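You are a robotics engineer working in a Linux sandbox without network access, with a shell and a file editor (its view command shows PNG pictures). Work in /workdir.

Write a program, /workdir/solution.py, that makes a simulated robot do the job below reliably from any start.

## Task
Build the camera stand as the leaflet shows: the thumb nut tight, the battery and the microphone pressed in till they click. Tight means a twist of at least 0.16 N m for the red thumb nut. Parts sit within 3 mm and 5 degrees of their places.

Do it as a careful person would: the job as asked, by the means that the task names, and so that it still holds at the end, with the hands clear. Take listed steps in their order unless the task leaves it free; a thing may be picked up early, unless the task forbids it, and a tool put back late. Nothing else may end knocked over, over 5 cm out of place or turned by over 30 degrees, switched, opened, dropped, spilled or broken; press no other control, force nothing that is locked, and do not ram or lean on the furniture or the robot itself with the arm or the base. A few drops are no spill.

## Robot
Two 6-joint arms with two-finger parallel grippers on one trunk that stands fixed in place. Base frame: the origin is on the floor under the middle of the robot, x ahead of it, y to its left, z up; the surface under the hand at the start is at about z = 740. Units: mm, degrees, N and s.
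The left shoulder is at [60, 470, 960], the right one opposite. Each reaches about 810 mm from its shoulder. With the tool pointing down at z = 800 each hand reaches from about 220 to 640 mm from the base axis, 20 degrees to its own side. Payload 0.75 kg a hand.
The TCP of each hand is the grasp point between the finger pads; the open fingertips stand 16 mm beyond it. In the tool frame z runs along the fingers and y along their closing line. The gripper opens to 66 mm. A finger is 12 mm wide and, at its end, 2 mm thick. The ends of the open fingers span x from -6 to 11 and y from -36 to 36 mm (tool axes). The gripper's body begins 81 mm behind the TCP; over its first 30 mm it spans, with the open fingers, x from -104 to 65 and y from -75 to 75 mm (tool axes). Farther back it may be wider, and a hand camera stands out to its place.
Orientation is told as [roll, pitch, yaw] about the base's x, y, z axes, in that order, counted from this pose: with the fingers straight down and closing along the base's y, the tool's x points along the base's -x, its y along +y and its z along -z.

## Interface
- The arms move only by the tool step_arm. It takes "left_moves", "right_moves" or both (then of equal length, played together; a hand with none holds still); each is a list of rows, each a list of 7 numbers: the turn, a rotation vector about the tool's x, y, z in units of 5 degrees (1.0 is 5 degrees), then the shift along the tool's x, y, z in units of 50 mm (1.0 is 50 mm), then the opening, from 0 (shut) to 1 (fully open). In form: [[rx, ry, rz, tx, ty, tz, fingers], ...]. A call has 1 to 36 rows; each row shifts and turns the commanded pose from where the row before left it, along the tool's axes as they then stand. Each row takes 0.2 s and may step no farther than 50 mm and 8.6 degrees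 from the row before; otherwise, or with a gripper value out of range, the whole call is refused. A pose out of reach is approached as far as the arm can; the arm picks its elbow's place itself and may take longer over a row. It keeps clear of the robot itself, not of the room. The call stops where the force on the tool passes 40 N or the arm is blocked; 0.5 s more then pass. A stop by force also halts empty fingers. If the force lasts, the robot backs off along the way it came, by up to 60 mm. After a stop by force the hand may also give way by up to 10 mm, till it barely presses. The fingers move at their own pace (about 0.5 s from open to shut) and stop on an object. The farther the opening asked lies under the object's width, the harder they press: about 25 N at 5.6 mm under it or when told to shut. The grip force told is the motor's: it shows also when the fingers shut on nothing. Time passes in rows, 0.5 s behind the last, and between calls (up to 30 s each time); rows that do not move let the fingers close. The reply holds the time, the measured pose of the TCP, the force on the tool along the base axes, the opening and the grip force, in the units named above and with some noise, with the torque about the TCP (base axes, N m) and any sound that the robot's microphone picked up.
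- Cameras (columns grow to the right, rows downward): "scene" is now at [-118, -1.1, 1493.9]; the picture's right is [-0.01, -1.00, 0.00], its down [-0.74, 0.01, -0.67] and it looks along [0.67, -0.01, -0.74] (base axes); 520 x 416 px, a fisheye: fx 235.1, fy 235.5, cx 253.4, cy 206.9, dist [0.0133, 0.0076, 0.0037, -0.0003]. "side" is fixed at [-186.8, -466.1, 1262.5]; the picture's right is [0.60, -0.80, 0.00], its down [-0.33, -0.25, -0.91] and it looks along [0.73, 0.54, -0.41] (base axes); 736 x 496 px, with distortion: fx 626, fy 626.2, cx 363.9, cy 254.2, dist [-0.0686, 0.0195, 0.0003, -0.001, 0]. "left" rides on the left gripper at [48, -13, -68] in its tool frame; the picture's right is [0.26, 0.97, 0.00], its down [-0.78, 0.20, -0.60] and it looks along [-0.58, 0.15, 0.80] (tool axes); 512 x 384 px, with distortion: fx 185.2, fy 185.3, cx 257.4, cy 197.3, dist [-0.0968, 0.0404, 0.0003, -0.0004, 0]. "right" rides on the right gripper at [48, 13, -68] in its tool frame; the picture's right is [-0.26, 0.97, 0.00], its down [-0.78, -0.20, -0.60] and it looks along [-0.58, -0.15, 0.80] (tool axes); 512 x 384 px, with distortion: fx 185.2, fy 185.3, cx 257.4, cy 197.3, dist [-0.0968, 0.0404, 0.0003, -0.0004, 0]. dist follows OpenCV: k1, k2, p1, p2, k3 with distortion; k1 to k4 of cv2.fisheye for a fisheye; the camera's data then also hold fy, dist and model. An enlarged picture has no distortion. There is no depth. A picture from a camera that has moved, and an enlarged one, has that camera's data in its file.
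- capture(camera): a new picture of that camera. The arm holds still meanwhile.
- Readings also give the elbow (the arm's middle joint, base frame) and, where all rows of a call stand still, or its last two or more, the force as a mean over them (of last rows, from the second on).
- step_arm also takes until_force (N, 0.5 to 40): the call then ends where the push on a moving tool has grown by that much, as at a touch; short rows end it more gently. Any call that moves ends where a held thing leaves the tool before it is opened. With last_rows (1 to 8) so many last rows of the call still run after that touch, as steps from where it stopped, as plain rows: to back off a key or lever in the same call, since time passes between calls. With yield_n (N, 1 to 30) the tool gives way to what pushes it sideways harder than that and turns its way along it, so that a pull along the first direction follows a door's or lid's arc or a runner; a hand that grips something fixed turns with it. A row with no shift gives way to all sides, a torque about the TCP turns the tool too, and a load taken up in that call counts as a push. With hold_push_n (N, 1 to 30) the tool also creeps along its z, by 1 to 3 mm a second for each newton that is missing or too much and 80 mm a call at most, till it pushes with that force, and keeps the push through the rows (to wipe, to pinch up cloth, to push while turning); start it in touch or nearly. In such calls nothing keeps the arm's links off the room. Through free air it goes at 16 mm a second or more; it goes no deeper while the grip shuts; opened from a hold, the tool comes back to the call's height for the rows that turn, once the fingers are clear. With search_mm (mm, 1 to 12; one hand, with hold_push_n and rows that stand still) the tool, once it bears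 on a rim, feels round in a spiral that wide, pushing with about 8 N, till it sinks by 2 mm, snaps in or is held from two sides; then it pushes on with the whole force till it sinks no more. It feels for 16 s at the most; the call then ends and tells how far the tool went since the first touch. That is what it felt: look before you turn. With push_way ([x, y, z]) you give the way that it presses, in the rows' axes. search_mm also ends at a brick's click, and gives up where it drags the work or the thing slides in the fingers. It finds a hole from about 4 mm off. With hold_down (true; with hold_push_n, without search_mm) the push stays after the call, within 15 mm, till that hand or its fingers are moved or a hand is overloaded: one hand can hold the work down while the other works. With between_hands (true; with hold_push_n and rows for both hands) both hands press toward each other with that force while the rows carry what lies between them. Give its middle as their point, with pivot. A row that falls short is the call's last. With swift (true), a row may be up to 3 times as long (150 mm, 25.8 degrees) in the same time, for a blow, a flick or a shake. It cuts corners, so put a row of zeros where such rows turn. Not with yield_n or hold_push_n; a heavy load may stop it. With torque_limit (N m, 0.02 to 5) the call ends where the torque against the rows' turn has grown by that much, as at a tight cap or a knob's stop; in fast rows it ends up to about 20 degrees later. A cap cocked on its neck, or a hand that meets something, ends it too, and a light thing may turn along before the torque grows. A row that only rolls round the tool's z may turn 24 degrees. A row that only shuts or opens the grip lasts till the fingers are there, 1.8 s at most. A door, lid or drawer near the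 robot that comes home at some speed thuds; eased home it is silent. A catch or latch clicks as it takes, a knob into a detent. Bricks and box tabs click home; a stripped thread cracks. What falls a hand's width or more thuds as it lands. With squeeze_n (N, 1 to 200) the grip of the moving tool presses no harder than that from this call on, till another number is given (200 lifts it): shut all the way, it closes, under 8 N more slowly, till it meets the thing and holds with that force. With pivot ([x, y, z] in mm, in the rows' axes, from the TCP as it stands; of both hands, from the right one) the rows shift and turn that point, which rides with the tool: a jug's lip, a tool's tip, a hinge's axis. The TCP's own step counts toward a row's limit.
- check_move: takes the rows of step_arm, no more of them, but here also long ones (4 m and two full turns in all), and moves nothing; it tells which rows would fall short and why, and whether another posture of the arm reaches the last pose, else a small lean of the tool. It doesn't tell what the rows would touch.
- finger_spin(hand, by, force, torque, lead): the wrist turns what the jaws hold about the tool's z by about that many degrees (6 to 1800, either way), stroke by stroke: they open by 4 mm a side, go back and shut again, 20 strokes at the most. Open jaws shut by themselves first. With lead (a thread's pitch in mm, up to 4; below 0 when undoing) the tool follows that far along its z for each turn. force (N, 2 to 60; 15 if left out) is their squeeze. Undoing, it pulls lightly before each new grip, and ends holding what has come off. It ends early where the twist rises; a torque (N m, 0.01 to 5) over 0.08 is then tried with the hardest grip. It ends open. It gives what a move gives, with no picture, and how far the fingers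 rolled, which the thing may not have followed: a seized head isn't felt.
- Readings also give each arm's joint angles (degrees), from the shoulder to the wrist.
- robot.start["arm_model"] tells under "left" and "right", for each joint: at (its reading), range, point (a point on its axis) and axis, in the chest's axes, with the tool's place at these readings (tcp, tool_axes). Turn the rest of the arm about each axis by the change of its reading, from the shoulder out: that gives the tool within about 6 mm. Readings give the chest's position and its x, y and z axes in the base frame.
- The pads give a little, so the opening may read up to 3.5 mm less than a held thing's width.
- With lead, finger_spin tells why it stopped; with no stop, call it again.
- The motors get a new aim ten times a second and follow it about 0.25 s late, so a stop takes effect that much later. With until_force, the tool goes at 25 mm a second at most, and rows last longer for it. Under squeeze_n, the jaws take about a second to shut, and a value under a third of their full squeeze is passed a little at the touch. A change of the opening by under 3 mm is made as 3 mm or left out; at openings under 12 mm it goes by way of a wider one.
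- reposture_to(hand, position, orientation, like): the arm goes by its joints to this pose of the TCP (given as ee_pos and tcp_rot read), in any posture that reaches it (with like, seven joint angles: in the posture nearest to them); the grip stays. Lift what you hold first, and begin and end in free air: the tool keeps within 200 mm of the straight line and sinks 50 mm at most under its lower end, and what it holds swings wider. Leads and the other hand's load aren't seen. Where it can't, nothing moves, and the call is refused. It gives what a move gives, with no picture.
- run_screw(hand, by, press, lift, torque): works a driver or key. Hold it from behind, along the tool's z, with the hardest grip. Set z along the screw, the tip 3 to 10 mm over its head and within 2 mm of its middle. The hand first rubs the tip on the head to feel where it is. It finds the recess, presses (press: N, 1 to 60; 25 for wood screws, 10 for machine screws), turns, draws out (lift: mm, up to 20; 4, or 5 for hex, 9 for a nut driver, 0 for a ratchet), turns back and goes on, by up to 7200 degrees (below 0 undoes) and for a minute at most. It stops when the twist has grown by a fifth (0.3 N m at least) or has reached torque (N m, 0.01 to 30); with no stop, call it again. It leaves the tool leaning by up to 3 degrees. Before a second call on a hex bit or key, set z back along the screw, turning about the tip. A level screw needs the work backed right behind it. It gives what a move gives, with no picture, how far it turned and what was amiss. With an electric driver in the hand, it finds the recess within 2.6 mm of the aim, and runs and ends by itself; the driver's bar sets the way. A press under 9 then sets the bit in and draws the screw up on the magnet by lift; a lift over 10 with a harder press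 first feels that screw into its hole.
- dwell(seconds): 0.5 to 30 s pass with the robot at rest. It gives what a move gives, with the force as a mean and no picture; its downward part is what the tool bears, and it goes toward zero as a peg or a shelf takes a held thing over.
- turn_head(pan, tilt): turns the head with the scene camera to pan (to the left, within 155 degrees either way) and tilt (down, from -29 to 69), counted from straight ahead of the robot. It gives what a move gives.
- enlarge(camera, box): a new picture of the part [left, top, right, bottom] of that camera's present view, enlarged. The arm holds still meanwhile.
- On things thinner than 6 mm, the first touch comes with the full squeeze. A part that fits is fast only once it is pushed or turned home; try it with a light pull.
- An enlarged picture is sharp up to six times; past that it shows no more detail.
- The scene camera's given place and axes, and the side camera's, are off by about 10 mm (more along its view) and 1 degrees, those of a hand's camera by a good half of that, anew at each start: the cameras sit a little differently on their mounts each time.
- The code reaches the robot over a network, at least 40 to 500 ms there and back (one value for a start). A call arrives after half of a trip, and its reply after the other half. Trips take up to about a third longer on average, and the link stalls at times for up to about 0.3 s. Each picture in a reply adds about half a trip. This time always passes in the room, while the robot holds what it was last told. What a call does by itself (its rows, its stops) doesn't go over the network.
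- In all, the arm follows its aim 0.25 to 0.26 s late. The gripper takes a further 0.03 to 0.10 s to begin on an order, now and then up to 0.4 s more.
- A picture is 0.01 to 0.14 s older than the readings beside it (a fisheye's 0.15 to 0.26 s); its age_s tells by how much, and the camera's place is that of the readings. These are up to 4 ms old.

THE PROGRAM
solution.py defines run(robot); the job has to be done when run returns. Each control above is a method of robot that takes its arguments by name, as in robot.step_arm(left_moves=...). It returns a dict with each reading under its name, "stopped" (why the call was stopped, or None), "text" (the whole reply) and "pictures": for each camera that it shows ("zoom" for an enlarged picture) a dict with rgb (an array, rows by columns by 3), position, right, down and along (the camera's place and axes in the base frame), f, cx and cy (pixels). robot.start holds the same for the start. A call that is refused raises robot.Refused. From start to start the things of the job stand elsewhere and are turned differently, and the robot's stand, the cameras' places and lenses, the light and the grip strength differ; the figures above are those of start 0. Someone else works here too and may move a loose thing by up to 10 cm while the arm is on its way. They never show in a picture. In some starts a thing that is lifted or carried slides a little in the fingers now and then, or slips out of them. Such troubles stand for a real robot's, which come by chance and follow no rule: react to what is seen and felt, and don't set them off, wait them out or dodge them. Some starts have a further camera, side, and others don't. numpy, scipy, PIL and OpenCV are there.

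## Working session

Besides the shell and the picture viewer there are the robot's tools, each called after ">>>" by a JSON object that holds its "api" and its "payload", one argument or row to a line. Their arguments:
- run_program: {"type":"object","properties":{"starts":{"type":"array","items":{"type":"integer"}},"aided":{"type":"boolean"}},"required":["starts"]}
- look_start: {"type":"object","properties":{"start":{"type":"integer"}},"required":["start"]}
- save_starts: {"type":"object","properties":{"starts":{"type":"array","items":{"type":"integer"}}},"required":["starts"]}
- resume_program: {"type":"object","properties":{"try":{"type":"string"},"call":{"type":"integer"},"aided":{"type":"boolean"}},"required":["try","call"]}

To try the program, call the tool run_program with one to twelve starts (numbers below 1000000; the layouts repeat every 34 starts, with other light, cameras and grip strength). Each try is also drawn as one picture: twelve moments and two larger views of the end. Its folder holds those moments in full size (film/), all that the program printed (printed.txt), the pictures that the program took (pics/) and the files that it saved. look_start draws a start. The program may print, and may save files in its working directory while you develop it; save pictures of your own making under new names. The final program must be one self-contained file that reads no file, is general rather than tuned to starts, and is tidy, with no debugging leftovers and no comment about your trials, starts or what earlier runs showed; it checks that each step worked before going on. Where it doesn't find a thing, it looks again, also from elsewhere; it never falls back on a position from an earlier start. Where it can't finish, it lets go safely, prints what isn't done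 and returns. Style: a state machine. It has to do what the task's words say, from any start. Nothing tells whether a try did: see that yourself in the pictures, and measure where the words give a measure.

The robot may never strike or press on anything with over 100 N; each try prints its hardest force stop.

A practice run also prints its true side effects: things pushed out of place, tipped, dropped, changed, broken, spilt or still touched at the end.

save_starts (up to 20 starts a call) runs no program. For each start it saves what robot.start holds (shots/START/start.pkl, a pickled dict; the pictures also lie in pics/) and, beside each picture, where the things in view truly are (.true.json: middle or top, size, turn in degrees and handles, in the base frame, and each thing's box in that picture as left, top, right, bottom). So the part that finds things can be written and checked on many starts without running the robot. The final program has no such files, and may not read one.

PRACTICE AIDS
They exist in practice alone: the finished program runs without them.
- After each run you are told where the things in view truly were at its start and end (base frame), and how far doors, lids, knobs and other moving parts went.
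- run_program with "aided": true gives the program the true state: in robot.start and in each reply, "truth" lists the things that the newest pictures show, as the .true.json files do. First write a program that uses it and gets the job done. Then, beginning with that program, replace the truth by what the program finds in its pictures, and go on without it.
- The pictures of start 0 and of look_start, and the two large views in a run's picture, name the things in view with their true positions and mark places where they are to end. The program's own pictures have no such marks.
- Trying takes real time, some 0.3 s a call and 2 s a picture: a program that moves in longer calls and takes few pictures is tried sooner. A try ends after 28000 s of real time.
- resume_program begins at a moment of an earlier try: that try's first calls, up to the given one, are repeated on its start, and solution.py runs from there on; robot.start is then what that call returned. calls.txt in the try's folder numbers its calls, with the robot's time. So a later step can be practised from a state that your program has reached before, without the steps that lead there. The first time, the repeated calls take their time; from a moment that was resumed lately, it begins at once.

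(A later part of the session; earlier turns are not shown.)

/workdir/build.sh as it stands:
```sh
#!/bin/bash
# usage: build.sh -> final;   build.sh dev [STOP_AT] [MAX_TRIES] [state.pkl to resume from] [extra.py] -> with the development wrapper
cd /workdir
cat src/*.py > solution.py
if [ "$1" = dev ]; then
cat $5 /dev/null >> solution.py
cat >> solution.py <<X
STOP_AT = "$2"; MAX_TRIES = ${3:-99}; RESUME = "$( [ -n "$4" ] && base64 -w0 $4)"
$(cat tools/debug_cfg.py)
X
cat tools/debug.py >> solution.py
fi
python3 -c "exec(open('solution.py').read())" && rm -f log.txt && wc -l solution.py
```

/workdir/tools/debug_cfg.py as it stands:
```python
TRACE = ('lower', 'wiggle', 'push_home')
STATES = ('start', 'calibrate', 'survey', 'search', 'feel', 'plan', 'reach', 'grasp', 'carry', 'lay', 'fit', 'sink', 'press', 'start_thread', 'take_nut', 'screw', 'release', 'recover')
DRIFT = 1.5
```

```bash
cd /workdir; grep -H "drift\|MOVE FAILED\|COMMAND\| ! " runs/058_*/log.txt | grep -v "snap" | cut -c10-170; echo; for d in runs/058_*; do echo -n "${d:14} "; grep "stroke" $d/log.txt | tail -1 | cut -c14-200; done; echo; grep -B14 -A6 "cannot go straight" runs/058_start3089/log.txt | grep -v "fit#" | cut -c1-200
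```

```text
start3062/log.txt:1090.0 1434     ! step_arm stopped in row 8 (left hand): the held thing left the tool; the commanded pose is now the measured one
start3062/log.txt:1092.4 1434   COMMAND STOPPED l q [  58.6   41.9   71.5   -5.2   61.8 -124.6] F [ 2.3 -3.3 -0.8] aims [[59.0, 42.0, 71.0, -5.0, 60.0, -125.0], 
start3070/log.txt: 745.5 1028   drift l [ 0.1 -0.4  1.5  0.1 -0.8  0.2] q [43. 45. 42. -6. 95. 85.] range [ 36.  35.  43.  -6.  78. -91.] [43. 45. 60. 14. 95. 85
start3070/log.txt: 895.5 1189   drift l [ 0.1 -0.5  1.7  0.1 -0.8  0.1] q [43. 45. 42. -6. 95. 85.] range [ 36.  35.  43.  -6.  77. -96.] [43. 45. 60. 14. 95. 86
start3070/log.txt: 901.1 1195   drift l [ 0.1 -0.7  1.7  0.1 -0.5 -0.1] q [43. 45. 43. -6. 94. 86.] range [43. 44. 44. -6. 94. 86.] [43. 44. 44. -6. 94. 86.]
start3073/log.txt: 723.3 1002   drift l [-0.1 -1.5  2.2  0.2 -0.5 -0.5] q [43. 46. 41. -3. 95. 97.] range [  40.   39.   43.   -3.   85. -101.] [43. 45. 53.  7. 
start3073/log.txt: 727.7 1008   drift l [-0.1 -1.1  2.   0.3 -0.8 -0.3] q [43. 45. 42. -4. 94. 97.] range [43. 44. 44. -3. 94. 97.] [43. 44. 44. -3. 94. 97.]
start3073/log.txt: 757.9 1041   drift l [-0.1 -1.   2.2  0.1 -0.7 -0.7] q [43. 45. 42. -3. 94. 97.] range [ 40.  40.  43.  -3.  85. -96.] [43. 45. 52.  7. 95. 97
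start3073/log.txt: 759.5 1042   drift l [-0.1 -0.3  1.8  0.3 -0.4 -0.6] q [43. 45. 41. -4. 95. 97.] range [43. 45. 43. -3. 94. 97.] [43. 45. 43. -3. 94. 97.]
start3073/log.txt: 790.2 1076   drift l [-0.1 -1.6  2.1  0.2 -0.3 -0.4] q [43. 46. 41. -3. 94. 97.] range [  40.   39.   42.   -3.   84. -106.] [43. 45. 53.  7. 
start3073/log.txt: 795.2 1083   drift l [-0.  -1.7  2.9  0.3 -0.8 -0.5] q [43. 46. 42. -4. 94. 98.] range [43. 44. 45. -3. 93. 97.] [43. 44. 45. -3. 93. 97.]
start3073/log.txt: 842.2 1138   drift l [-0.1 -1.5  2.   0.3 -0.1 -0.4] q [43. 45. 43. -4. 93. 97.] range [  40.   39.   42.   -3.   84. -105.] [43. 45. 53.  7. 
start3073/log.txt: 843.8 1138   drift l [-0.1 -1.   2.6  0.2 -0.8 -0.6] q [43. 45. 41. -4. 95. 98.] range [43. 44. 44. -3. 94. 97.] [43. 44. 44. -3. 94. 97.]
start3073/log.txt: 860.2 1155   drift l [ 0.1 -2.7  5.8  0.2 -2.4 -0.1] q [ 43.  48.  25.  -3. 105.  83.] range [42. 44. 30. -3. 94. 83.] [ 43.  46.  41.  -3. 10
start3073/log.txt: 874.1 1165   drift l [-1.1  0.7 -1.  -0.1  0.6 -1.5] q [-44. -28. 117.   0.  87.   1.] range [-45. -26.  25.  -3.  88.   0.] [ 43.  48. 115.  
start3077/log.txt: 790.2 1116   drift l [ 0.1  0.8 -1.5  0.2  0.9 -0.2] q [ 50.  45.  48. -32.  80.  82.] range [ 30.  28.  44. -32.  43. -81.] [50. 47. 77. 27. 
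start3077/log.txt: 857.5 1193   drift l [ 0.2  1.  -1.5  0.1  0.8 -0.3] q [ 50.  45.  48. -32.  80.  82.] range [ 30.  28.  44. -32.  43. -82.] [50. 47. 77. 27. 
start3077/log.txt: 915.6 1268   drift l [ 0.2  1.  -1.6  0.1  0.7 -0.5] q [ 50.  45.  48. -32.  81.  83.] range [ 30.  28.  45. -32.  42. -82.] [50. 46. 78. 27. 
start3077/log.txt: 919.8 1274   drift l [ 0.2  0.6 -2.2  0.1  1.2 -0.5] q [ 50.  45.  49. -32.  79.  83.] range [ 50.  46.  47. -32.  80.  82.] [ 50.  46.  47. -
start3077/log.txt: 932.0 1287   drift l [ 0.1  0.9 -1.5  0.   0.7  0. ] q [ 52.  36.  52. -30.  81.  75.] range [ 49.  37.  52. -30.  73.  76.] [ 52.  40.  56. -
start3080/log.txt: 949.2 1248   drift l [ 0.   0.4 -1.8  0.1  1.8 -0. ] q [ 30.  36.  60.   1.  82. 164.] range [  30.   36.   56.    1.   84. -161.] [ 31.  38. 
start3080/log.txt: 989.4 1304   drift l [-0.   0.9 -2.4  0.1  1.7 -0.1] q [30. 38. 45.  1. 96. 45.] range [30. 37. 43.  1. 85. 45.] [30. 38. 56.  1. 97. 45.]
start3082/log.txt: 960.8 1279   drift l [-0.3  0.5 -1.7  0.3  1.4 -0.9] q [44. 44. 46. -5. 91. 97.] range [43. 44. 44. -5. 93. 96.] [43. 44. 44. -5. 93. 96.]
start3082/log.txt: 993.5 1314   drift l [-0.5  1.  -1.6  0.2  1.  -0.7] q [44. 43. 46. -5. 92. 96.] range [  40.   39.   43.   -5.   83. -102.] [43. 45. 53.  5. 
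start3082/log.txt:1032.9 1362   drift l [-0.5  0.8 -1.8  0.1  1.3 -0.9] q [44. 42. 47. -4. 90. 96.] range [ 40.  40.  42.  -4.  84. -97.] [43. 45. 53.  5. 94. 96
start3082/log.txt:1034.9 1363   drift l [-0.4  1.  -1.6  0.5  1.  -1. ] q [44. 43. 46. -5. 91. 97.] range [43. 44. 45. -5. 92. 96.] [43. 44. 45. -5. 92. 96.]
start3082/log.txt:1077.0 1414   drift l [-0.5  0.7 -2.   0.3  1.5 -1.4] q [44. 44. 46. -5. 91. 97.] range [  40.   39.   42.   -5.   83. -107.] [43. 45. 53.  5. 
start3082/log.txt:1082.9 1428   drift l [-0.5  0.9 -1.8  0.2  1.5 -0.9] q [44. 42. 48. -4. 89. 97.] range [43. 43. 46. -4. 91. 96.] [43. 43. 46. -4. 91. 96.]
start3082/log.txt:1118.2 1476   drift l [-0.6  1.3 -2.5  0.3  1.6 -0.8] q [43. 39. 42. -2. 96. 44.] range [42. 39. 40. -2. 86. 44.] [43. 40. 51. -2. 97. 44.]
start3089/log.txt: 135.9  352   MOVE FAILED l error [ -1.5  -8.  -38.1  -2.3   4.7   0.5] from [  -2.6   59.8   34.8   15.8   93.3 -121.5] q [  -2.6   59.8   34.
start3089/log.txt: 852.6 1155   drift l [ 0.1 -0.2  1.6 -0.  -1.   0.4] q [ 45.  45.  41. -10.  95.  88.] range [ 45.  45.  43. -10.  94.  88.] [ 45.  45.  43. -
start3089/log.txt: 881.5 1183   drift l [ 0.3 -0.5  1.8  0.2 -1.1  0.1] q [ 45.  45.  41. -10.  95.  88.] range [ 38.  36.  42. -10.  77. -93.] [45. 45. 60. 10. 
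start3089/log.txt: 883.1 1184   drift l [ 0.3 -0.4  1.8 -0.  -1.1  0. ] q [ 45.  45.  41. -10.  95.  88.] range [ 45.  45.  43. -10.  94.  88.] [ 45.  45.  43. -
start3089/log.txt: 910.4 1212   drift l [ 0.2 -0.2  1.8  0.2 -1.3  0.3] q [ 45.  45.  42. -10.  95.  88.] range [ 38.  36.  42. -10.  77. -93.] [45. 45. 60. 10. 
start3089/log.txt: 943.9 1246   drift l [ 0.3 -0.7  2.   0.2 -1.4  0.5] q [ 45.  45.  42. -10.  95.  88.] range [ 38.  35.  42. -10.  76. -93.] [45. 45. 60. 10. 
start3089/log.txt: 945.6 1247   drift l [ 0.1 -0.4  1.7  0.3 -1.3  0.2] q [ 45.  45.  42. -10.  95.  88.] range [ 45.  45.  43. -10.  94.  88.] [ 45.  45.  43. -
start3089/log.txt: 974.6 1276   drift l [ 0.3 -0.4  1.8  0.2 -1.2  0.3] q [ 45.  45.  42. -10.  95.  88.] range [ 38.  36.  43. -10.  76. -93.] [45. 45. 60. 10. 
start3089/log.txt: 976.3 1277   drift l [ 0.2 -0.2  1.7  0.2 -1.4  0.3] q [ 45.  45.  42. -10.  95.  88.] range [ 45.  45.  44. -10.  94.  88.] [ 45.  45.  44. -
start3089/log.txt:1033.7 1349   drift l [ 0.2 -0.5  2.1  0.3 -1.5  0.2] q [ 45.  45.  42. -10.  95.  88.] range [ 38.  36.  43. -10.  76. -93.] [45. 45. 60. 10. 
start3089/log.txt:1038.5 1356   drift l [ 0.2 -0.6  2.4  0.2 -1.6  0.5] q [ 45.  45.  41. -10.  95.  88.] range [ 45.  45.  44. -10.  93.  89.] [ 45.  45.  44. -
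start3089/log.txt:1053.7 1371   drift l [ 0.3 -1.3  3.5  0.1 -2.1  0.8] q [ 46.  47.  27. -10. 106.  79.] range [ 45.  43.  30. -10.  92.  80.] [ 46.  46.  44.  
start3089/log.txt:1068.4 1389   drift l [-0.9 -0.5  1.6  0.3 -0.6 -0.7] q [-44. -26. 114.  -0.  88.   1.] range [-45. -26.  27. -10.  88.   0.] [ 46.  47. 115.  
start3089/log.txt:1302.0 1649     ! step_arm stopped in row 7 (right hand): the held thing left the tool; the commanded pose is now the measured one
start3089/log.txt:1304.4 1649   COMMAND STOPPED r q [  24.7   51.9   58.4   22.4   76.2 -102.1] F [-4.8 -2.  -0.2] aims [[25.0, 53.0, 58.0, 23.0, 73.0, -103.0], 
start3091/log.txt: 929.4 1236   drift l [ 0.1  0.7 -2.2 -0.1  1.8 -0.1] q [ 50.  42.  49.  -2.  88. 163.] range [  50.   42.   43.   -2.   89. -162.] [ 51.  45. 
start3091/log.txt: 935.6 1243   drift l [ 0.1  1.  -2.5 -0.1  1.9 -0.2] q [ 50.  42.  49.  -2.  88. 163.] range [ 50.  43.  46.  -2.  90. 162.] [ 50.  43.  46.  
start3091/log.txt: 999.1 1330   drift l [ 0.1  1.2 -3.2 -0.2  2.4  0.1] q [ 50.  45.  32.  -2. 100. -16.] range [ 50.  43.  29.  -2.  90. -16.] [ 50.  46.  45.  
start3091/log.txt:1014.5 1344   drift l [ 0.2 -0.3 -1.2 -0.2  1.7  0.1] q [-45. -25. 116.   0.  87.  -0.] range [-45. -26.  32.  -2.  88. -16.] [ 50.  45. 115.  

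3061    stroke 50>-15 xyz [-1.5  0.3 -0.8] [-0.9  3.2  0.3] w 28.8 Mz 8 10 10 11 10 6 9 7 12 8 8 9 3 4 8 9 13 13 14 14 22 22 27 25 at 
3062    stroke 120>-8 xyz [-1.1  1.9  0.7] [2.3 3.8 2. ] w 28.9 Mz 3 -1 6 5 2 5 2 6 9 11 14 10 11 12 14 11 21 26 30 19 30 35 22 41 at [116.2 118.8 121.1 123.8 126. ]
3070    stroke 70>0 xyz [-0.8 -0.3 -1.5] [ 0.3  2.6 -1. ] w 28.8 Mz 8 6 9 6 8 5 6 5 3 11 6 8 5 6 4 6 10 14 14 15 25 27 23 28 at [59.  61.3 63.5 66.  68.3]
3073    stroke 10>-5 xyz [ 2.6 -0.9  0.7] [ 3.7 -0.2  0.9] w 28.5 Mz 17 20 23 27 28 30 at [ 3.7  6.2  8.4 10.9 13.3]
3076    stroke 110>-2 xyz [-2.2  0.4  1.5] [1.  3.  2.1] w 28.6 Mz 4 1 4 0 5 1 1 5 0 4 8 9 9 10 12 8 18 14 22 25 30 23 34 33 at [101.3 103.9 106.2 108.9 110.6]
3077    stroke 15>5 xyz [-1.4  1.6  1.2] [-1.2  2.7  1.4] w 28.6 Mz 27 19 37 35 at [1.  3.2 5.7 8. ]
3080    stroke 120>0 xyz [-0.8 -0.2 -3.1] [ 0.4  1.5 -2.5] w 28.7 Mz 8 6 5 7 5 5 1 7 5 6 8 1 5 3 5 13 12 16 18 15 23 23 30 29 at [108.7 111.  113.6 116.  118. ]
3082    stroke 45>-8 xyz [-1.7  1.6  0.2] [-0.2  2.9  1.1] w 28.6 Mz 4 7 2 5 6 5 8 6 4 7 3 9 9 12 14 17 18 19 25 27 34 at [41.3 43.4 46.  48.2 50.6]
3089    stroke 0>-10 xyz [ 0.2  0.8 -0.4] [ 0.6  1.4 -0.3] w 28.9 Mz 25 34 31 35 at [1.1 3.3 5.6 7.8]
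3091    stroke 175>-5 xyz [-0.6 -1.4  0. ] [0.9 1.4 2.3] w 28.5 Mz 5 7 3 0 6 1 8 8 3 6 8 2 2 4 11 12 18 15 20 23 22 28 28 32 at [168.9 171.1 173.5 175.8 178.4]

  91.9  313   find counterweight 0.56 [ -76.  -399.5    6.8] t21.5 y1
  91.9  325     print -0.09 z-0.1 [-0.09] [53]
  91.9  325     print 0.20 z1.0 [0.2] [44]
  91.9  325   ink [ 0.2  -0.09  0.    0.  ] turned 90
  91.9  325   survey#18
  91.9  325 == plan battery call 16
  91.9  337   move battery left cost 3.1  w 56 final tilts 17 20 [  -1.   61.   44.   16.   83. -123.] [ 29.  39.  87.  24.  49. -77.]
  91.9  337 == reach battery call 16
 135.9  351   weigh#20 battery 0.73 [144.3 366.8  10.8] t0.8 y-26 moved 1.3 5.3
 135.9  351     print 0.35 z1.0 [0.32, 0.39] [27, 27]
 135.9  352     print -0.06 z-0.0 [-0.06, -0.06] [56, 56]
 135.9  352   ink [ 0.41 -0.08  0.   -0.06] turned 0
 135.9  352   MOVE FAILED l error [ -1.5  -8.  -38.1  -2.3   4.7   0.5] from [  -2.6   59.8   34.8   15.8   93.3 -121.5] q [  -2.6   59.8   34.8   15.8   93.3 -121.5] goal q [  -2.6   70.5   21.6   18
 135.9  352 PRINT Setback: the left arm cannot go straight on.
 135.9  352 == recover battery call 19
 142.4  355 == survey battery call 22
 151.6  365   weigh#0 column 0.66 [ 75.2 362.    9.2] t0.2 y0 moved 0.2 0.3
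 151.6  367   weigh#0 ring light 0.85 [  88.9 -208.4    9.1] t0.5 y1 moved 0.7 0.2
 151.6  370   weigh#0 arm 0.76 [-52.6 234.1  10.3] t0.3 y0 moved 0.3 0.3
 151.6  371   weigh#0 camera 0.55 [  61.4 -431.2    0. ] t1.8 y115 moved 0.2 0.1
```

```bash
cd /workdir && ./build.sh && awk 'length>120' solution.py | wc -l && cp solution.py exp/sol059.py && tail -3 solution.py && md5sum solution.py
```

```text
2576 solution.py
0

def run(robot):
    Job(robot).run()
8f10b53e16a51429492d273bc287400c  solution.py
```

>>> {"api": "run_program", "payload": {
  "starts": [4012,4013,4014,4015,4016,4017,4018,4019,4020,4021,4022,4023]
}}

```text
start 4012: the program ran to its end; ended at 1644 s after 823 calls; force stops 0; side effects: none; picture: runs/059_start4012/film.png
truly, at the start (base frame, mm): square column middle [598.0, 372.0, 836.0], turned -90.0 degrees; black arm middle [521.0, 245.0, 767.0], turned 0.0 degrees; steel counterweight middle [411.0, -259.0, 761.0], turned -30.0 degrees; ring light middle [562.0, -237.0, 758.0], turned -85.0 degrees; blue camera middle [339.0, 10.0, 761.0], turned 144.0 degrees; orange battery middle [427.0, 361.0, 762.0], turned -17.0 degrees; red thumb nut middle [703.0, -187.0, 747.0], turned 23.0 degrees; microphone middle [612.0, -90.0, 761.0], turned 179.0 degrees; steel foot middle [518.0, 13.0, 771.0], turned -90.0 degrees; project board middle [523.0, 10.0, 759.0], turned -90.0 degrees
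truly, at the end (base frame, mm): square column middle [515.0, 52.0, 846.0], turned 1.0 degrees; black arm middle [517.0, 0.0, 916.0], turned -89.0 degrees; steel counterweight middle [514.0, 112.0, 921.0], turned 138.0 degrees; ring light middle [518.0, -59.0, 913.0], turned -162.0 degrees; blue camera middle [519.0, -60.0, 912.0], turned -89.0 degrees; orange battery middle [513.0, 115.0, 772.0], turned 91.0 degrees; red thumb nut middle [516.0, 51.0, 929.0], turned 74.0 degrees; microphone middle [519.0, -61.0, 950.0], turned -91.0 degrees
Setback: the right arm was stopped: out of reach.
Setback: the thumb nut is stuck.

start 4013: the program ran to its end; ended at 1592 s after 795 calls; force stops 0; side effects: none; picture: runs/059_start4013/film.png
truly, at the start (base frame, mm): square column middle [598.0, 472.0, 836.0], turned -90.0 degrees; black arm middle [521.0, 345.0, 767.0], turned 0.0 degrees; steel counterweight middle [356.0, -323.0, 752.0], turned 2.0 degrees; ring light middle [632.0, -235.0, 758.0], turned -24.0 degrees; blue camera middle [652.0, 162.0, 770.0], turned -68.0 degrees; orange battery middle [522.0, 555.0, 753.0], turned -157.0 degrees; red thumb nut middle [345.0, -257.0, 747.0], turned -40.0 degrees; microphone middle [419.0, -187.0, 761.0], turned -177.0 degrees; steel foot middle [518.0, 113.0, 771.0], turned -90.0 degrees; project board middle [523.0, 110.0, 759.0], turned -90.0 degrees
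truly, at the end (base frame, mm): square column middle [518.0, 154.0, 846.0], turned 0.0 degrees; black arm middle [519.0, 102.0, 916.0], turned -90.0 degrees; steel counterweight middle [518.0, 215.0, 921.0], turned 7.0 degrees; ring light middle [518.0, 44.0, 913.0], turned 50.0 degrees; blue camera middle [519.0, 43.0, 912.0], turned -89.0 degrees; orange battery middle [518.0, 217.0, 772.0], turned 90.0 degrees; red thumb nut middle [518.0, 153.0, 929.0], turned 76.0 degrees; microphone middle [519.0, 42.0, 950.0], turned -178.0 degrees

start 4014: the program ran to its end; ended at 1535 s after 785 calls; force stops 0; side effects: none; picture: runs/059_start4014/film.png
truly, at the start (base frame, mm): square column middle [548.0, 372.0, 836.0], turned -90.0 degrees; black arm middle [471.0, 245.0, 767.0], turned 0.0 degrees; steel counterweight middle [462.0, -397.0, 757.0], turned 53.0 degrees; ring light middle [643.0, -328.0, 756.0], turned -8.0 degrees; blue camera middle [294.0, -56.0, 761.0], turned -104.0 degrees; orange battery middle [355.0, 366.0, 762.0], turned -134.0 degrees; red thumb nut middle [471.0, -188.0, 756.0], turned -112.0 degrees; microphone middle [627.0, -73.0, 756.0], turned 51.0 degrees; steel foot middle [468.0, 13.0, 771.0], turned -90.0 degrees; project board middle [473.0, 10.0, 759.0], turned -90.0 degrees
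truly, at the end (base frame, mm): square column middle [469.0, 53.0, 846.0], turned 180.0 degrees; black arm middle [470.0, 2.0, 916.0], turned -90.0 degrees; steel counterweight middle [470.0, 114.0, 921.0], turned 162.0 degrees; ring light middle [471.0, -57.0, 913.0], turned 1.0 degrees; blue camera middle [471.0, -58.0, 912.0], turned 90.0 degrees; orange battery middle [469.0, 116.0, 772.0], turned 90.0 degrees; red thumb nut middle [470.0, 52.0, 929.0], turned -166.0 degrees; microphone middle [471.0, -59.0, 950.0], turned 178.0 degrees
Setback: the arm is not where it was.

start 4015: the program ran to its end; ended at 1783 s after 747 calls; force stops 0; side effects: none; picture: runs/059_start4015/film.png
truly, at the start (base frame, mm): square column middle [548.0, 472.0, 836.0], turned -90.0 degrees; black arm middle [471.0, 345.0, 767.0], turned 0.0 degrees; steel counterweight middle [527.0, -310.0, 752.0], turned 17.0 degrees; ring light middle [535.0, -115.0, 758.0], turned -90.0 degrees; blue camera middle [269.0, -106.0, 761.0], turned 82.0 degrees; orange battery middle [350.0, 459.0, 762.0], turned -116.0 degrees; red thumb nut middle [352.0, -204.0, 756.0], turned -89.0 degrees; microphone middle [657.0, -209.0, 752.0], turned 74.0 degrees; steel foot middle [468.0, 113.0, 771.0], turned -90.0 degrees; project board middle [473.0, 110.0, 759.0], turned -90.0 degrees
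truly, at the end (base frame, mm): square column middle [469.0, 154.0, 846.0], turned -90.0 degrees; black arm middle [470.0, 102.0, 916.0], turned -90.0 degrees; steel counterweight middle [469.0, 214.0, 921.0], turned -99.0 degrees; ring light middle [470.0, 43.0, 913.0], turned -112.0 degrees; blue camera middle [470.0, 43.0, 912.0], turned -90.0 degrees; orange battery middle [469.0, 217.0, 772.0], turned -90.0 degrees; red thumb nut middle [469.0, 152.0, 929.0], turned 118.0 degrees; microphone middle [470.0, 42.0, 950.0], turned -104.0 degrees

start 4016: the program ran to its end; ended at 1610 s after 813 calls; force stops 0; side effects: none; picture: runs/059_start4016/film.png
truly, at the start (base frame, mm): square column middle [548.0, 372.0, 836.0], turned -90.0 degrees; black arm middle [471.0, 245.0, 767.0], turned 0.0 degrees; steel counterweight middle [572.0, -428.0, 752.0], turned -169.0 degrees; ring light middle [456.0, -269.0, 758.0], turned 83.0 degrees; blue camera middle [288.0, -76.0, 761.0], turned 65.0 degrees; orange battery middle [631.0, 459.0, 753.0], turned -149.0 degrees; red thumb nut middle [649.0, -290.0, 747.0], turned 131.0 degrees; microphone middle [617.0, -43.0, 761.0], turned 64.0 degrees; steel foot middle [468.0, 13.0, 771.0], turned -90.0 degrees; project board middle [473.0, 10.0, 759.0], turned -90.0 degrees
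truly, at the end (base frame, mm): square column middle [469.0, 54.0, 846.0], turned 180.0 degrees; black arm middle [470.0, 2.0, 916.0], turned -89.0 degrees; steel counterweight middle [469.0, 114.0, 921.0], turned -74.0 degrees; ring light middle [472.0, -57.0, 913.0], turned -64.0 degrees; blue camera middle [472.0, -57.0, 913.0], turned 91.0 degrees; orange battery middle [468.0, 117.0, 772.0], turned 90.0 degrees; red thumb nut middle [470.0, 53.0, 929.0], turned -149.0 degrees; microphone middle [472.0, -58.0, 950.0], turned -83.0 degrees
Setback: the counterweight is not where it was.
Setback: the microphone lies otherwise than it seemed.
Setback: the microphone lies otherwise than it seemed.

start 4017: the program ran to its end; ended at 1475 s after 691 calls; force stops 0; side effects: none; picture: runs/059_start4017/film.png
truly, at the start (base frame, mm): square column middle [548.0, 522.0, 836.0], turned -90.0 degrees; black arm middle [471.0, 395.0, 767.0], turned 0.0 degrees; steel counterweight middle [554.0, -248.0, 757.0], turned -76.0 degrees; ring light middle [639.0, -138.0, 756.0], turned 86.0 degrees; blue camera middle [601.0, 187.0, 770.0], turned -170.0 degrees; orange battery middle [288.0, 340.0, 753.0], turned -72.0 degrees; red thumb nut middle [296.0, -48.0, 747.0], turned -169.0 degrees; microphone middle [385.0, -49.0, 770.0], turned 108.0 degrees; steel foot middle [468.0, 163.0, 771.0], turned -90.0 degrees; project board middle [473.0, 160.0, 759.0], turned -90.0 degrees
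truly, at the end (base frame, mm): square column middle [469.0, 204.0, 846.0], turned -90.0 degrees; black arm middle [470.0, 152.0, 916.0], turned -89.0 degrees; steel counterweight middle [468.0, 264.0, 921.0], turned -178.0 degrees; ring light middle [470.0, 94.0, 913.0], turned 100.0 degrees; blue camera middle [471.0, 92.0, 912.0], turned -89.0 degrees; orange battery middle [469.0, 267.0, 772.0], turned -90.0 degrees; red thumb nut middle [469.0, 203.0, 929.0], turned -127.0 degrees; microphone middle [471.0, 91.0, 950.0], turned 124.0 degrees

start 4018: the program ran to its end; ended at 1534 s after 720 calls; force stops 0; side effects: none; picture: runs/059_start4018/film.png
truly, at the start (base frame, mm): square column middle [598.0, 322.0, 836.0], turned -90.0 degrees; black arm middle [521.0, 195.0, 767.0], turned 0.0 degrees; steel counterweight middle [408.0, -445.0, 758.0], turned 135.0 degrees; ring light middle [585.0, -265.0, 758.0], turned -90.0 degrees; blue camera middle [377.0, -295.0, 770.0], turned 58.0 degrees; orange battery middle [530.0, 313.0, 762.0], turned 77.0 degrees; red thumb nut middle [357.0, -81.0, 747.0], turned 101.0 degrees; microphone middle [417.0, -379.0, 761.0], turned -24.0 degrees; steel foot middle [518.0, -37.0, 771.0], turned -90.0 degrees; project board middle [523.0, -40.0, 759.0], turned -90.0 degrees
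truly, at the end (base frame, mm): square column middle [519.0, 4.0, 846.0], turned -90.0 degrees; black arm middle [520.0, -48.0, 916.0], turned -89.0 degrees; steel counterweight middle [519.0, 64.0, 921.0], turned -92.0 degrees; ring light middle [521.0, -107.0, 913.0], turned -141.0 degrees; blue camera middle [521.0, -107.0, 913.0], turned 91.0 degrees; orange battery middle [518.0, 67.0, 772.0], turned 90.0 degrees; red thumb nut middle [519.0, 3.0, 929.0], turned 161.0 degrees; microphone middle [522.0, -109.0, 950.0], turned -102.0 degrees

start 4019: the program ran to its end; ended at 1644 s after 794 calls; force stops 0; side effects: none; picture: runs/059_start4019/film.png
truly, at the start (base frame, mm): square column middle [598.0, 372.0, 836.0], turned -90.0 degrees; black arm middle [423.0, 315.0, 767.0], turned -94.0 degrees; steel counterweight middle [378.0, -277.0, 761.0], turned 13.0 degrees; ring light middle [591.0, -197.0, 758.0], turned -84.0 degrees; blue camera middle [343.0, 44.0, 761.0], turned -180.0 degrees; orange battery middle [711.0, 322.0, 753.0], turned 171.0 degrees; red thumb nut middle [348.0, -339.0, 747.0], turned 38.0 degrees; microphone middle [628.0, -364.0, 761.0], turned -5.0 degrees; steel foot middle [518.0, 13.0, 771.0], turned -90.0 degrees; project board middle [523.0, 10.0, 759.0], turned -90.0 degrees
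truly, at the end (base frame, mm): square column middle [519.0, 54.0, 846.0], turned 0.0 degrees; black arm middle [519.0, 2.0, 916.0], turned -89.0 degrees; steel counterweight middle [519.0, 115.0, 921.0], turned -2.0 degrees; ring light middle [520.0, -56.0, 913.0], turned -139.0 degrees; blue camera middle [520.0, -57.0, 912.0], turned -89.0 degrees; orange battery middle [518.0, 117.0, 772.0], turned 90.0 degrees; red thumb nut middle [519.0, 53.0, 929.0], turned 138.0 degrees; microphone middle [521.0, -58.0, 950.0], turned -64.0 degrees

start 4020: the program ran to its end; ended at 1423 s after 684 calls; force stops 0; side effects: none; picture: runs/059_start4020/film.png
truly, at the start (base frame, mm): square column middle [548.0, 472.0, 836.0], turned -90.0 degrees; black arm middle [471.0, 345.0, 767.0], turned 0.0 degrees; steel counterweight middle [313.0, -136.0, 758.0], turned -45.0 degrees; ring light middle [535.0, -115.0, 758.0], turned -90.0 degrees; blue camera middle [348.0, 105.0, 770.0], turned -134.0 degrees; orange battery middle [360.0, 481.0, 762.0], turned 69.0 degrees; red thumb nut middle [504.0, -362.0, 747.0], turned -24.0 degrees; microphone middle [368.0, -250.0, 761.0], turned -108.0 degrees; steel foot middle [468.0, 113.0, 771.0], turned -90.0 degrees; project board middle [473.0, 110.0, 759.0], turned -90.0 degrees
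truly, at the end (base frame, mm): square column middle [469.0, 154.0, 846.0], turned -90.0 degrees; black arm middle [470.0, 102.0, 916.0], turned -89.0 degrees; steel counterweight middle [469.0, 214.0, 921.0], turned -9.0 degrees; ring light middle [472.0, 44.0, 913.0], turned -142.0 degrees; blue camera middle [471.0, 43.0, 912.0], turned 91.0 degrees; orange battery middle [469.0, 217.0, 772.0], turned 90.0 degrees; red thumb nut middle [469.0, 152.0, 929.0], turned 137.0 degrees; microphone middle [471.0, 42.0, 950.0], turned -60.0 degrees
Setback: the microphone is not where it was.

start 4021: the program ran to its end; ended at 1660 s after 753 calls; force stops 0; side effects: none; picture: runs/059_start4021/film.png
truly, at the start (base frame, mm): square column middle [598.0, 472.0, 836.0], turned -90.0 degrees; black arm middle [521.0, 345.0, 767.0], turned 0.0 degrees; steel counterweight middle [526.0, -302.0, 757.0], turned 105.0 degrees; ring light middle [585.0, -115.0, 758.0], turned -90.0 degrees; blue camera middle [548.0, -230.0, 770.0], turned 13.0 degrees; orange battery middle [349.0, 193.0, 757.0], turned 21.0 degrees; red thumb nut middle [399.0, 17.0, 756.0], turned -63.0 degrees; microphone middle [720.0, -267.0, 752.0], turned 145.0 degrees; steel foot middle [518.0, 113.0, 771.0], turned -90.0 degrees; project board middle [523.0, 110.0, 759.0], turned -90.0 degrees
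truly, at the end (base frame, mm): square column middle [518.0, 154.0, 846.0], turned -90.0 degrees; black arm middle [520.0, 103.0, 916.0], turned -89.0 degrees; steel counterweight middle [518.0, 215.0, 921.0], turned 122.0 degrees; ring light middle [521.0, 44.0, 913.0], turned -81.0 degrees; blue camera middle [521.0, 43.0, 912.0], turned 91.0 degrees; orange battery middle [518.0, 217.0, 772.0], turned 90.0 degrees; red thumb nut middle [519.0, 153.0, 929.0], turned -80.0 degrees; microphone middle [521.0, 42.0, 950.0], turned 139.0 degrees
Setback: the microphone lies otherwise than it seemed.
Setback: the microphone lies otherwise than it seemed.

start 4022: the program ran to its end; ended at 1350 s after 711 calls; force stops 0; side effects: none; picture: runs/059_start4022/film.png
truly, at the start (base frame, mm): square column middle [548.0, 422.0, 836.0], turned -90.0 degrees; black arm middle [471.0, 295.0, 767.0], turned 0.0 degrees; steel counterweight middle [291.0, -281.0, 752.0], turned 129.0 degrees; ring light middle [535.0, -165.0, 758.0], turned -90.0 degrees; blue camera middle [359.0, -259.0, 770.0], turned -85.0 degrees; orange battery middle [356.0, 158.0, 762.0], turned 113.0 degrees; red thumb nut middle [366.0, 71.0, 756.0], turned -162.0 degrees; microphone middle [346.0, -193.0, 761.0], turned 118.0 degrees; steel foot middle [468.0, 63.0, 771.0], turned -90.0 degrees; project board middle [473.0, 60.0, 759.0], turned -90.0 degrees; leaflet middle [799.0, 104.0, 873.0], turned -82.0 degrees
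truly, at the end (base frame, mm): square column middle [469.0, 103.0, 846.0], turned 0.0 degrees; black arm middle [470.0, 52.0, 916.0], turned -90.0 degrees; steel counterweight middle [469.0, 164.0, 921.0], turned -138.0 degrees; ring light middle [470.0, -7.0, 913.0], turned -163.0 degrees; blue camera middle [471.0, -7.0, 912.0], turned 90.0 degrees; orange battery middle [469.0, 166.0, 772.0], turned -90.0 degrees; red thumb nut middle [470.0, 102.0, 929.0], turned -121.0 degrees; microphone middle [471.0, -8.0, 950.0], turned -87.0 degrees

start 4023: the program ran to its end; ended at 1379 s after 706 calls; force stops 0; side effects: none; picture: runs/059_start4023/film.png
truly, at the start (base frame, mm): square column middle [548.0, 472.0, 836.0], turned -90.0 degrees; black arm middle [401.0, 361.0, 767.0], turned -173.0 degrees; steel counterweight middle [499.0, -262.0, 761.0], turned 148.0 degrees; ring light middle [535.0, -115.0, 758.0], turned -90.0 degrees; blue camera middle [330.0, -339.0, 761.0], turned 10.0 degrees; orange battery middle [465.0, 524.0, 758.0], turned -168.0 degrees; red thumb nut middle [695.0, -191.0, 747.0], turned 23.0 degrees; microphone middle [341.0, -22.0, 761.0], turned 71.0 degrees; steel foot middle [468.0, 113.0, 771.0], turned -90.0 degrees; project board middle [473.0, 110.0, 759.0], turned -90.0 degrees
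truly, at the end (base frame, mm): square column middle [469.0, 154.0, 846.0], turned -90.0 degrees; black arm middle [470.0, 102.0, 916.0], turned -89.0 degrees; steel counterweight middle [469.0, 214.0, 921.0], turned 44.0 degrees; ring light middle [470.0, 43.0, 913.0], turned -106.0 degrees; blue camera middle [471.0, 43.0, 912.0], turned 91.0 degrees; orange battery middle [469.0, 217.0, 772.0], turned -90.0 degrees; red thumb nut middle [469.0, 153.0, 929.0], turned 77.0 degrees; microphone middle [471.0, 42.0, 950.0], turned -77.0 degrees
```

```bash
cd /workdir && md5sum solution.py exp/sol059.py && wc -l solution.py && ls runs | tail -20 && cat runs/059_start4012/printed.txt && ls runs/059_start4012 && wc -l runs/059_start4012/calls.txt
```

```text
8f10b53e16a51429492d273bc287400c  solution.py
8f10b53e16a51429492d273bc287400c  exp/sol059.py
2576 solution.py
058_start3070
058_start3073
058_start3076
058_start3077
058_start3080
058_start3082
058_start3089
058_start3091
059_start4012
059_start4013
059_start4014
059_start4015
059_start4016
059_start4017
059_start4018
059_start4019
059_start4020
059_start4021
059_start4022
059_start4023
Setback: the right arm was stopped: out of reach.
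Setback: the thumb nut is stuck.
calls.txt
film
film.png
pics
printed.txt
solution.py
823 runs/059_start4012/calls.txt
```

```bash
cd /workdir; ls src; wc -l src/*
```

```text
00_head.py
10_geom.py
20_mesh.py
30_parts.py
40_vision.py
50_find.py
60_arm.py
70_plan.py
75_feel.py
80_job.py
    16 src/00_head.py
   119 src/10_geom.py
   123 src/20_mesh.py
   205 src/30_parts.py
   351 src/40_vision.py
   209 src/50_find.py
   377 src/60_arm.py
   393 src/70_plan.py
   101 src/75_feel.py
   682 src/80_job.py
  2576 total
```

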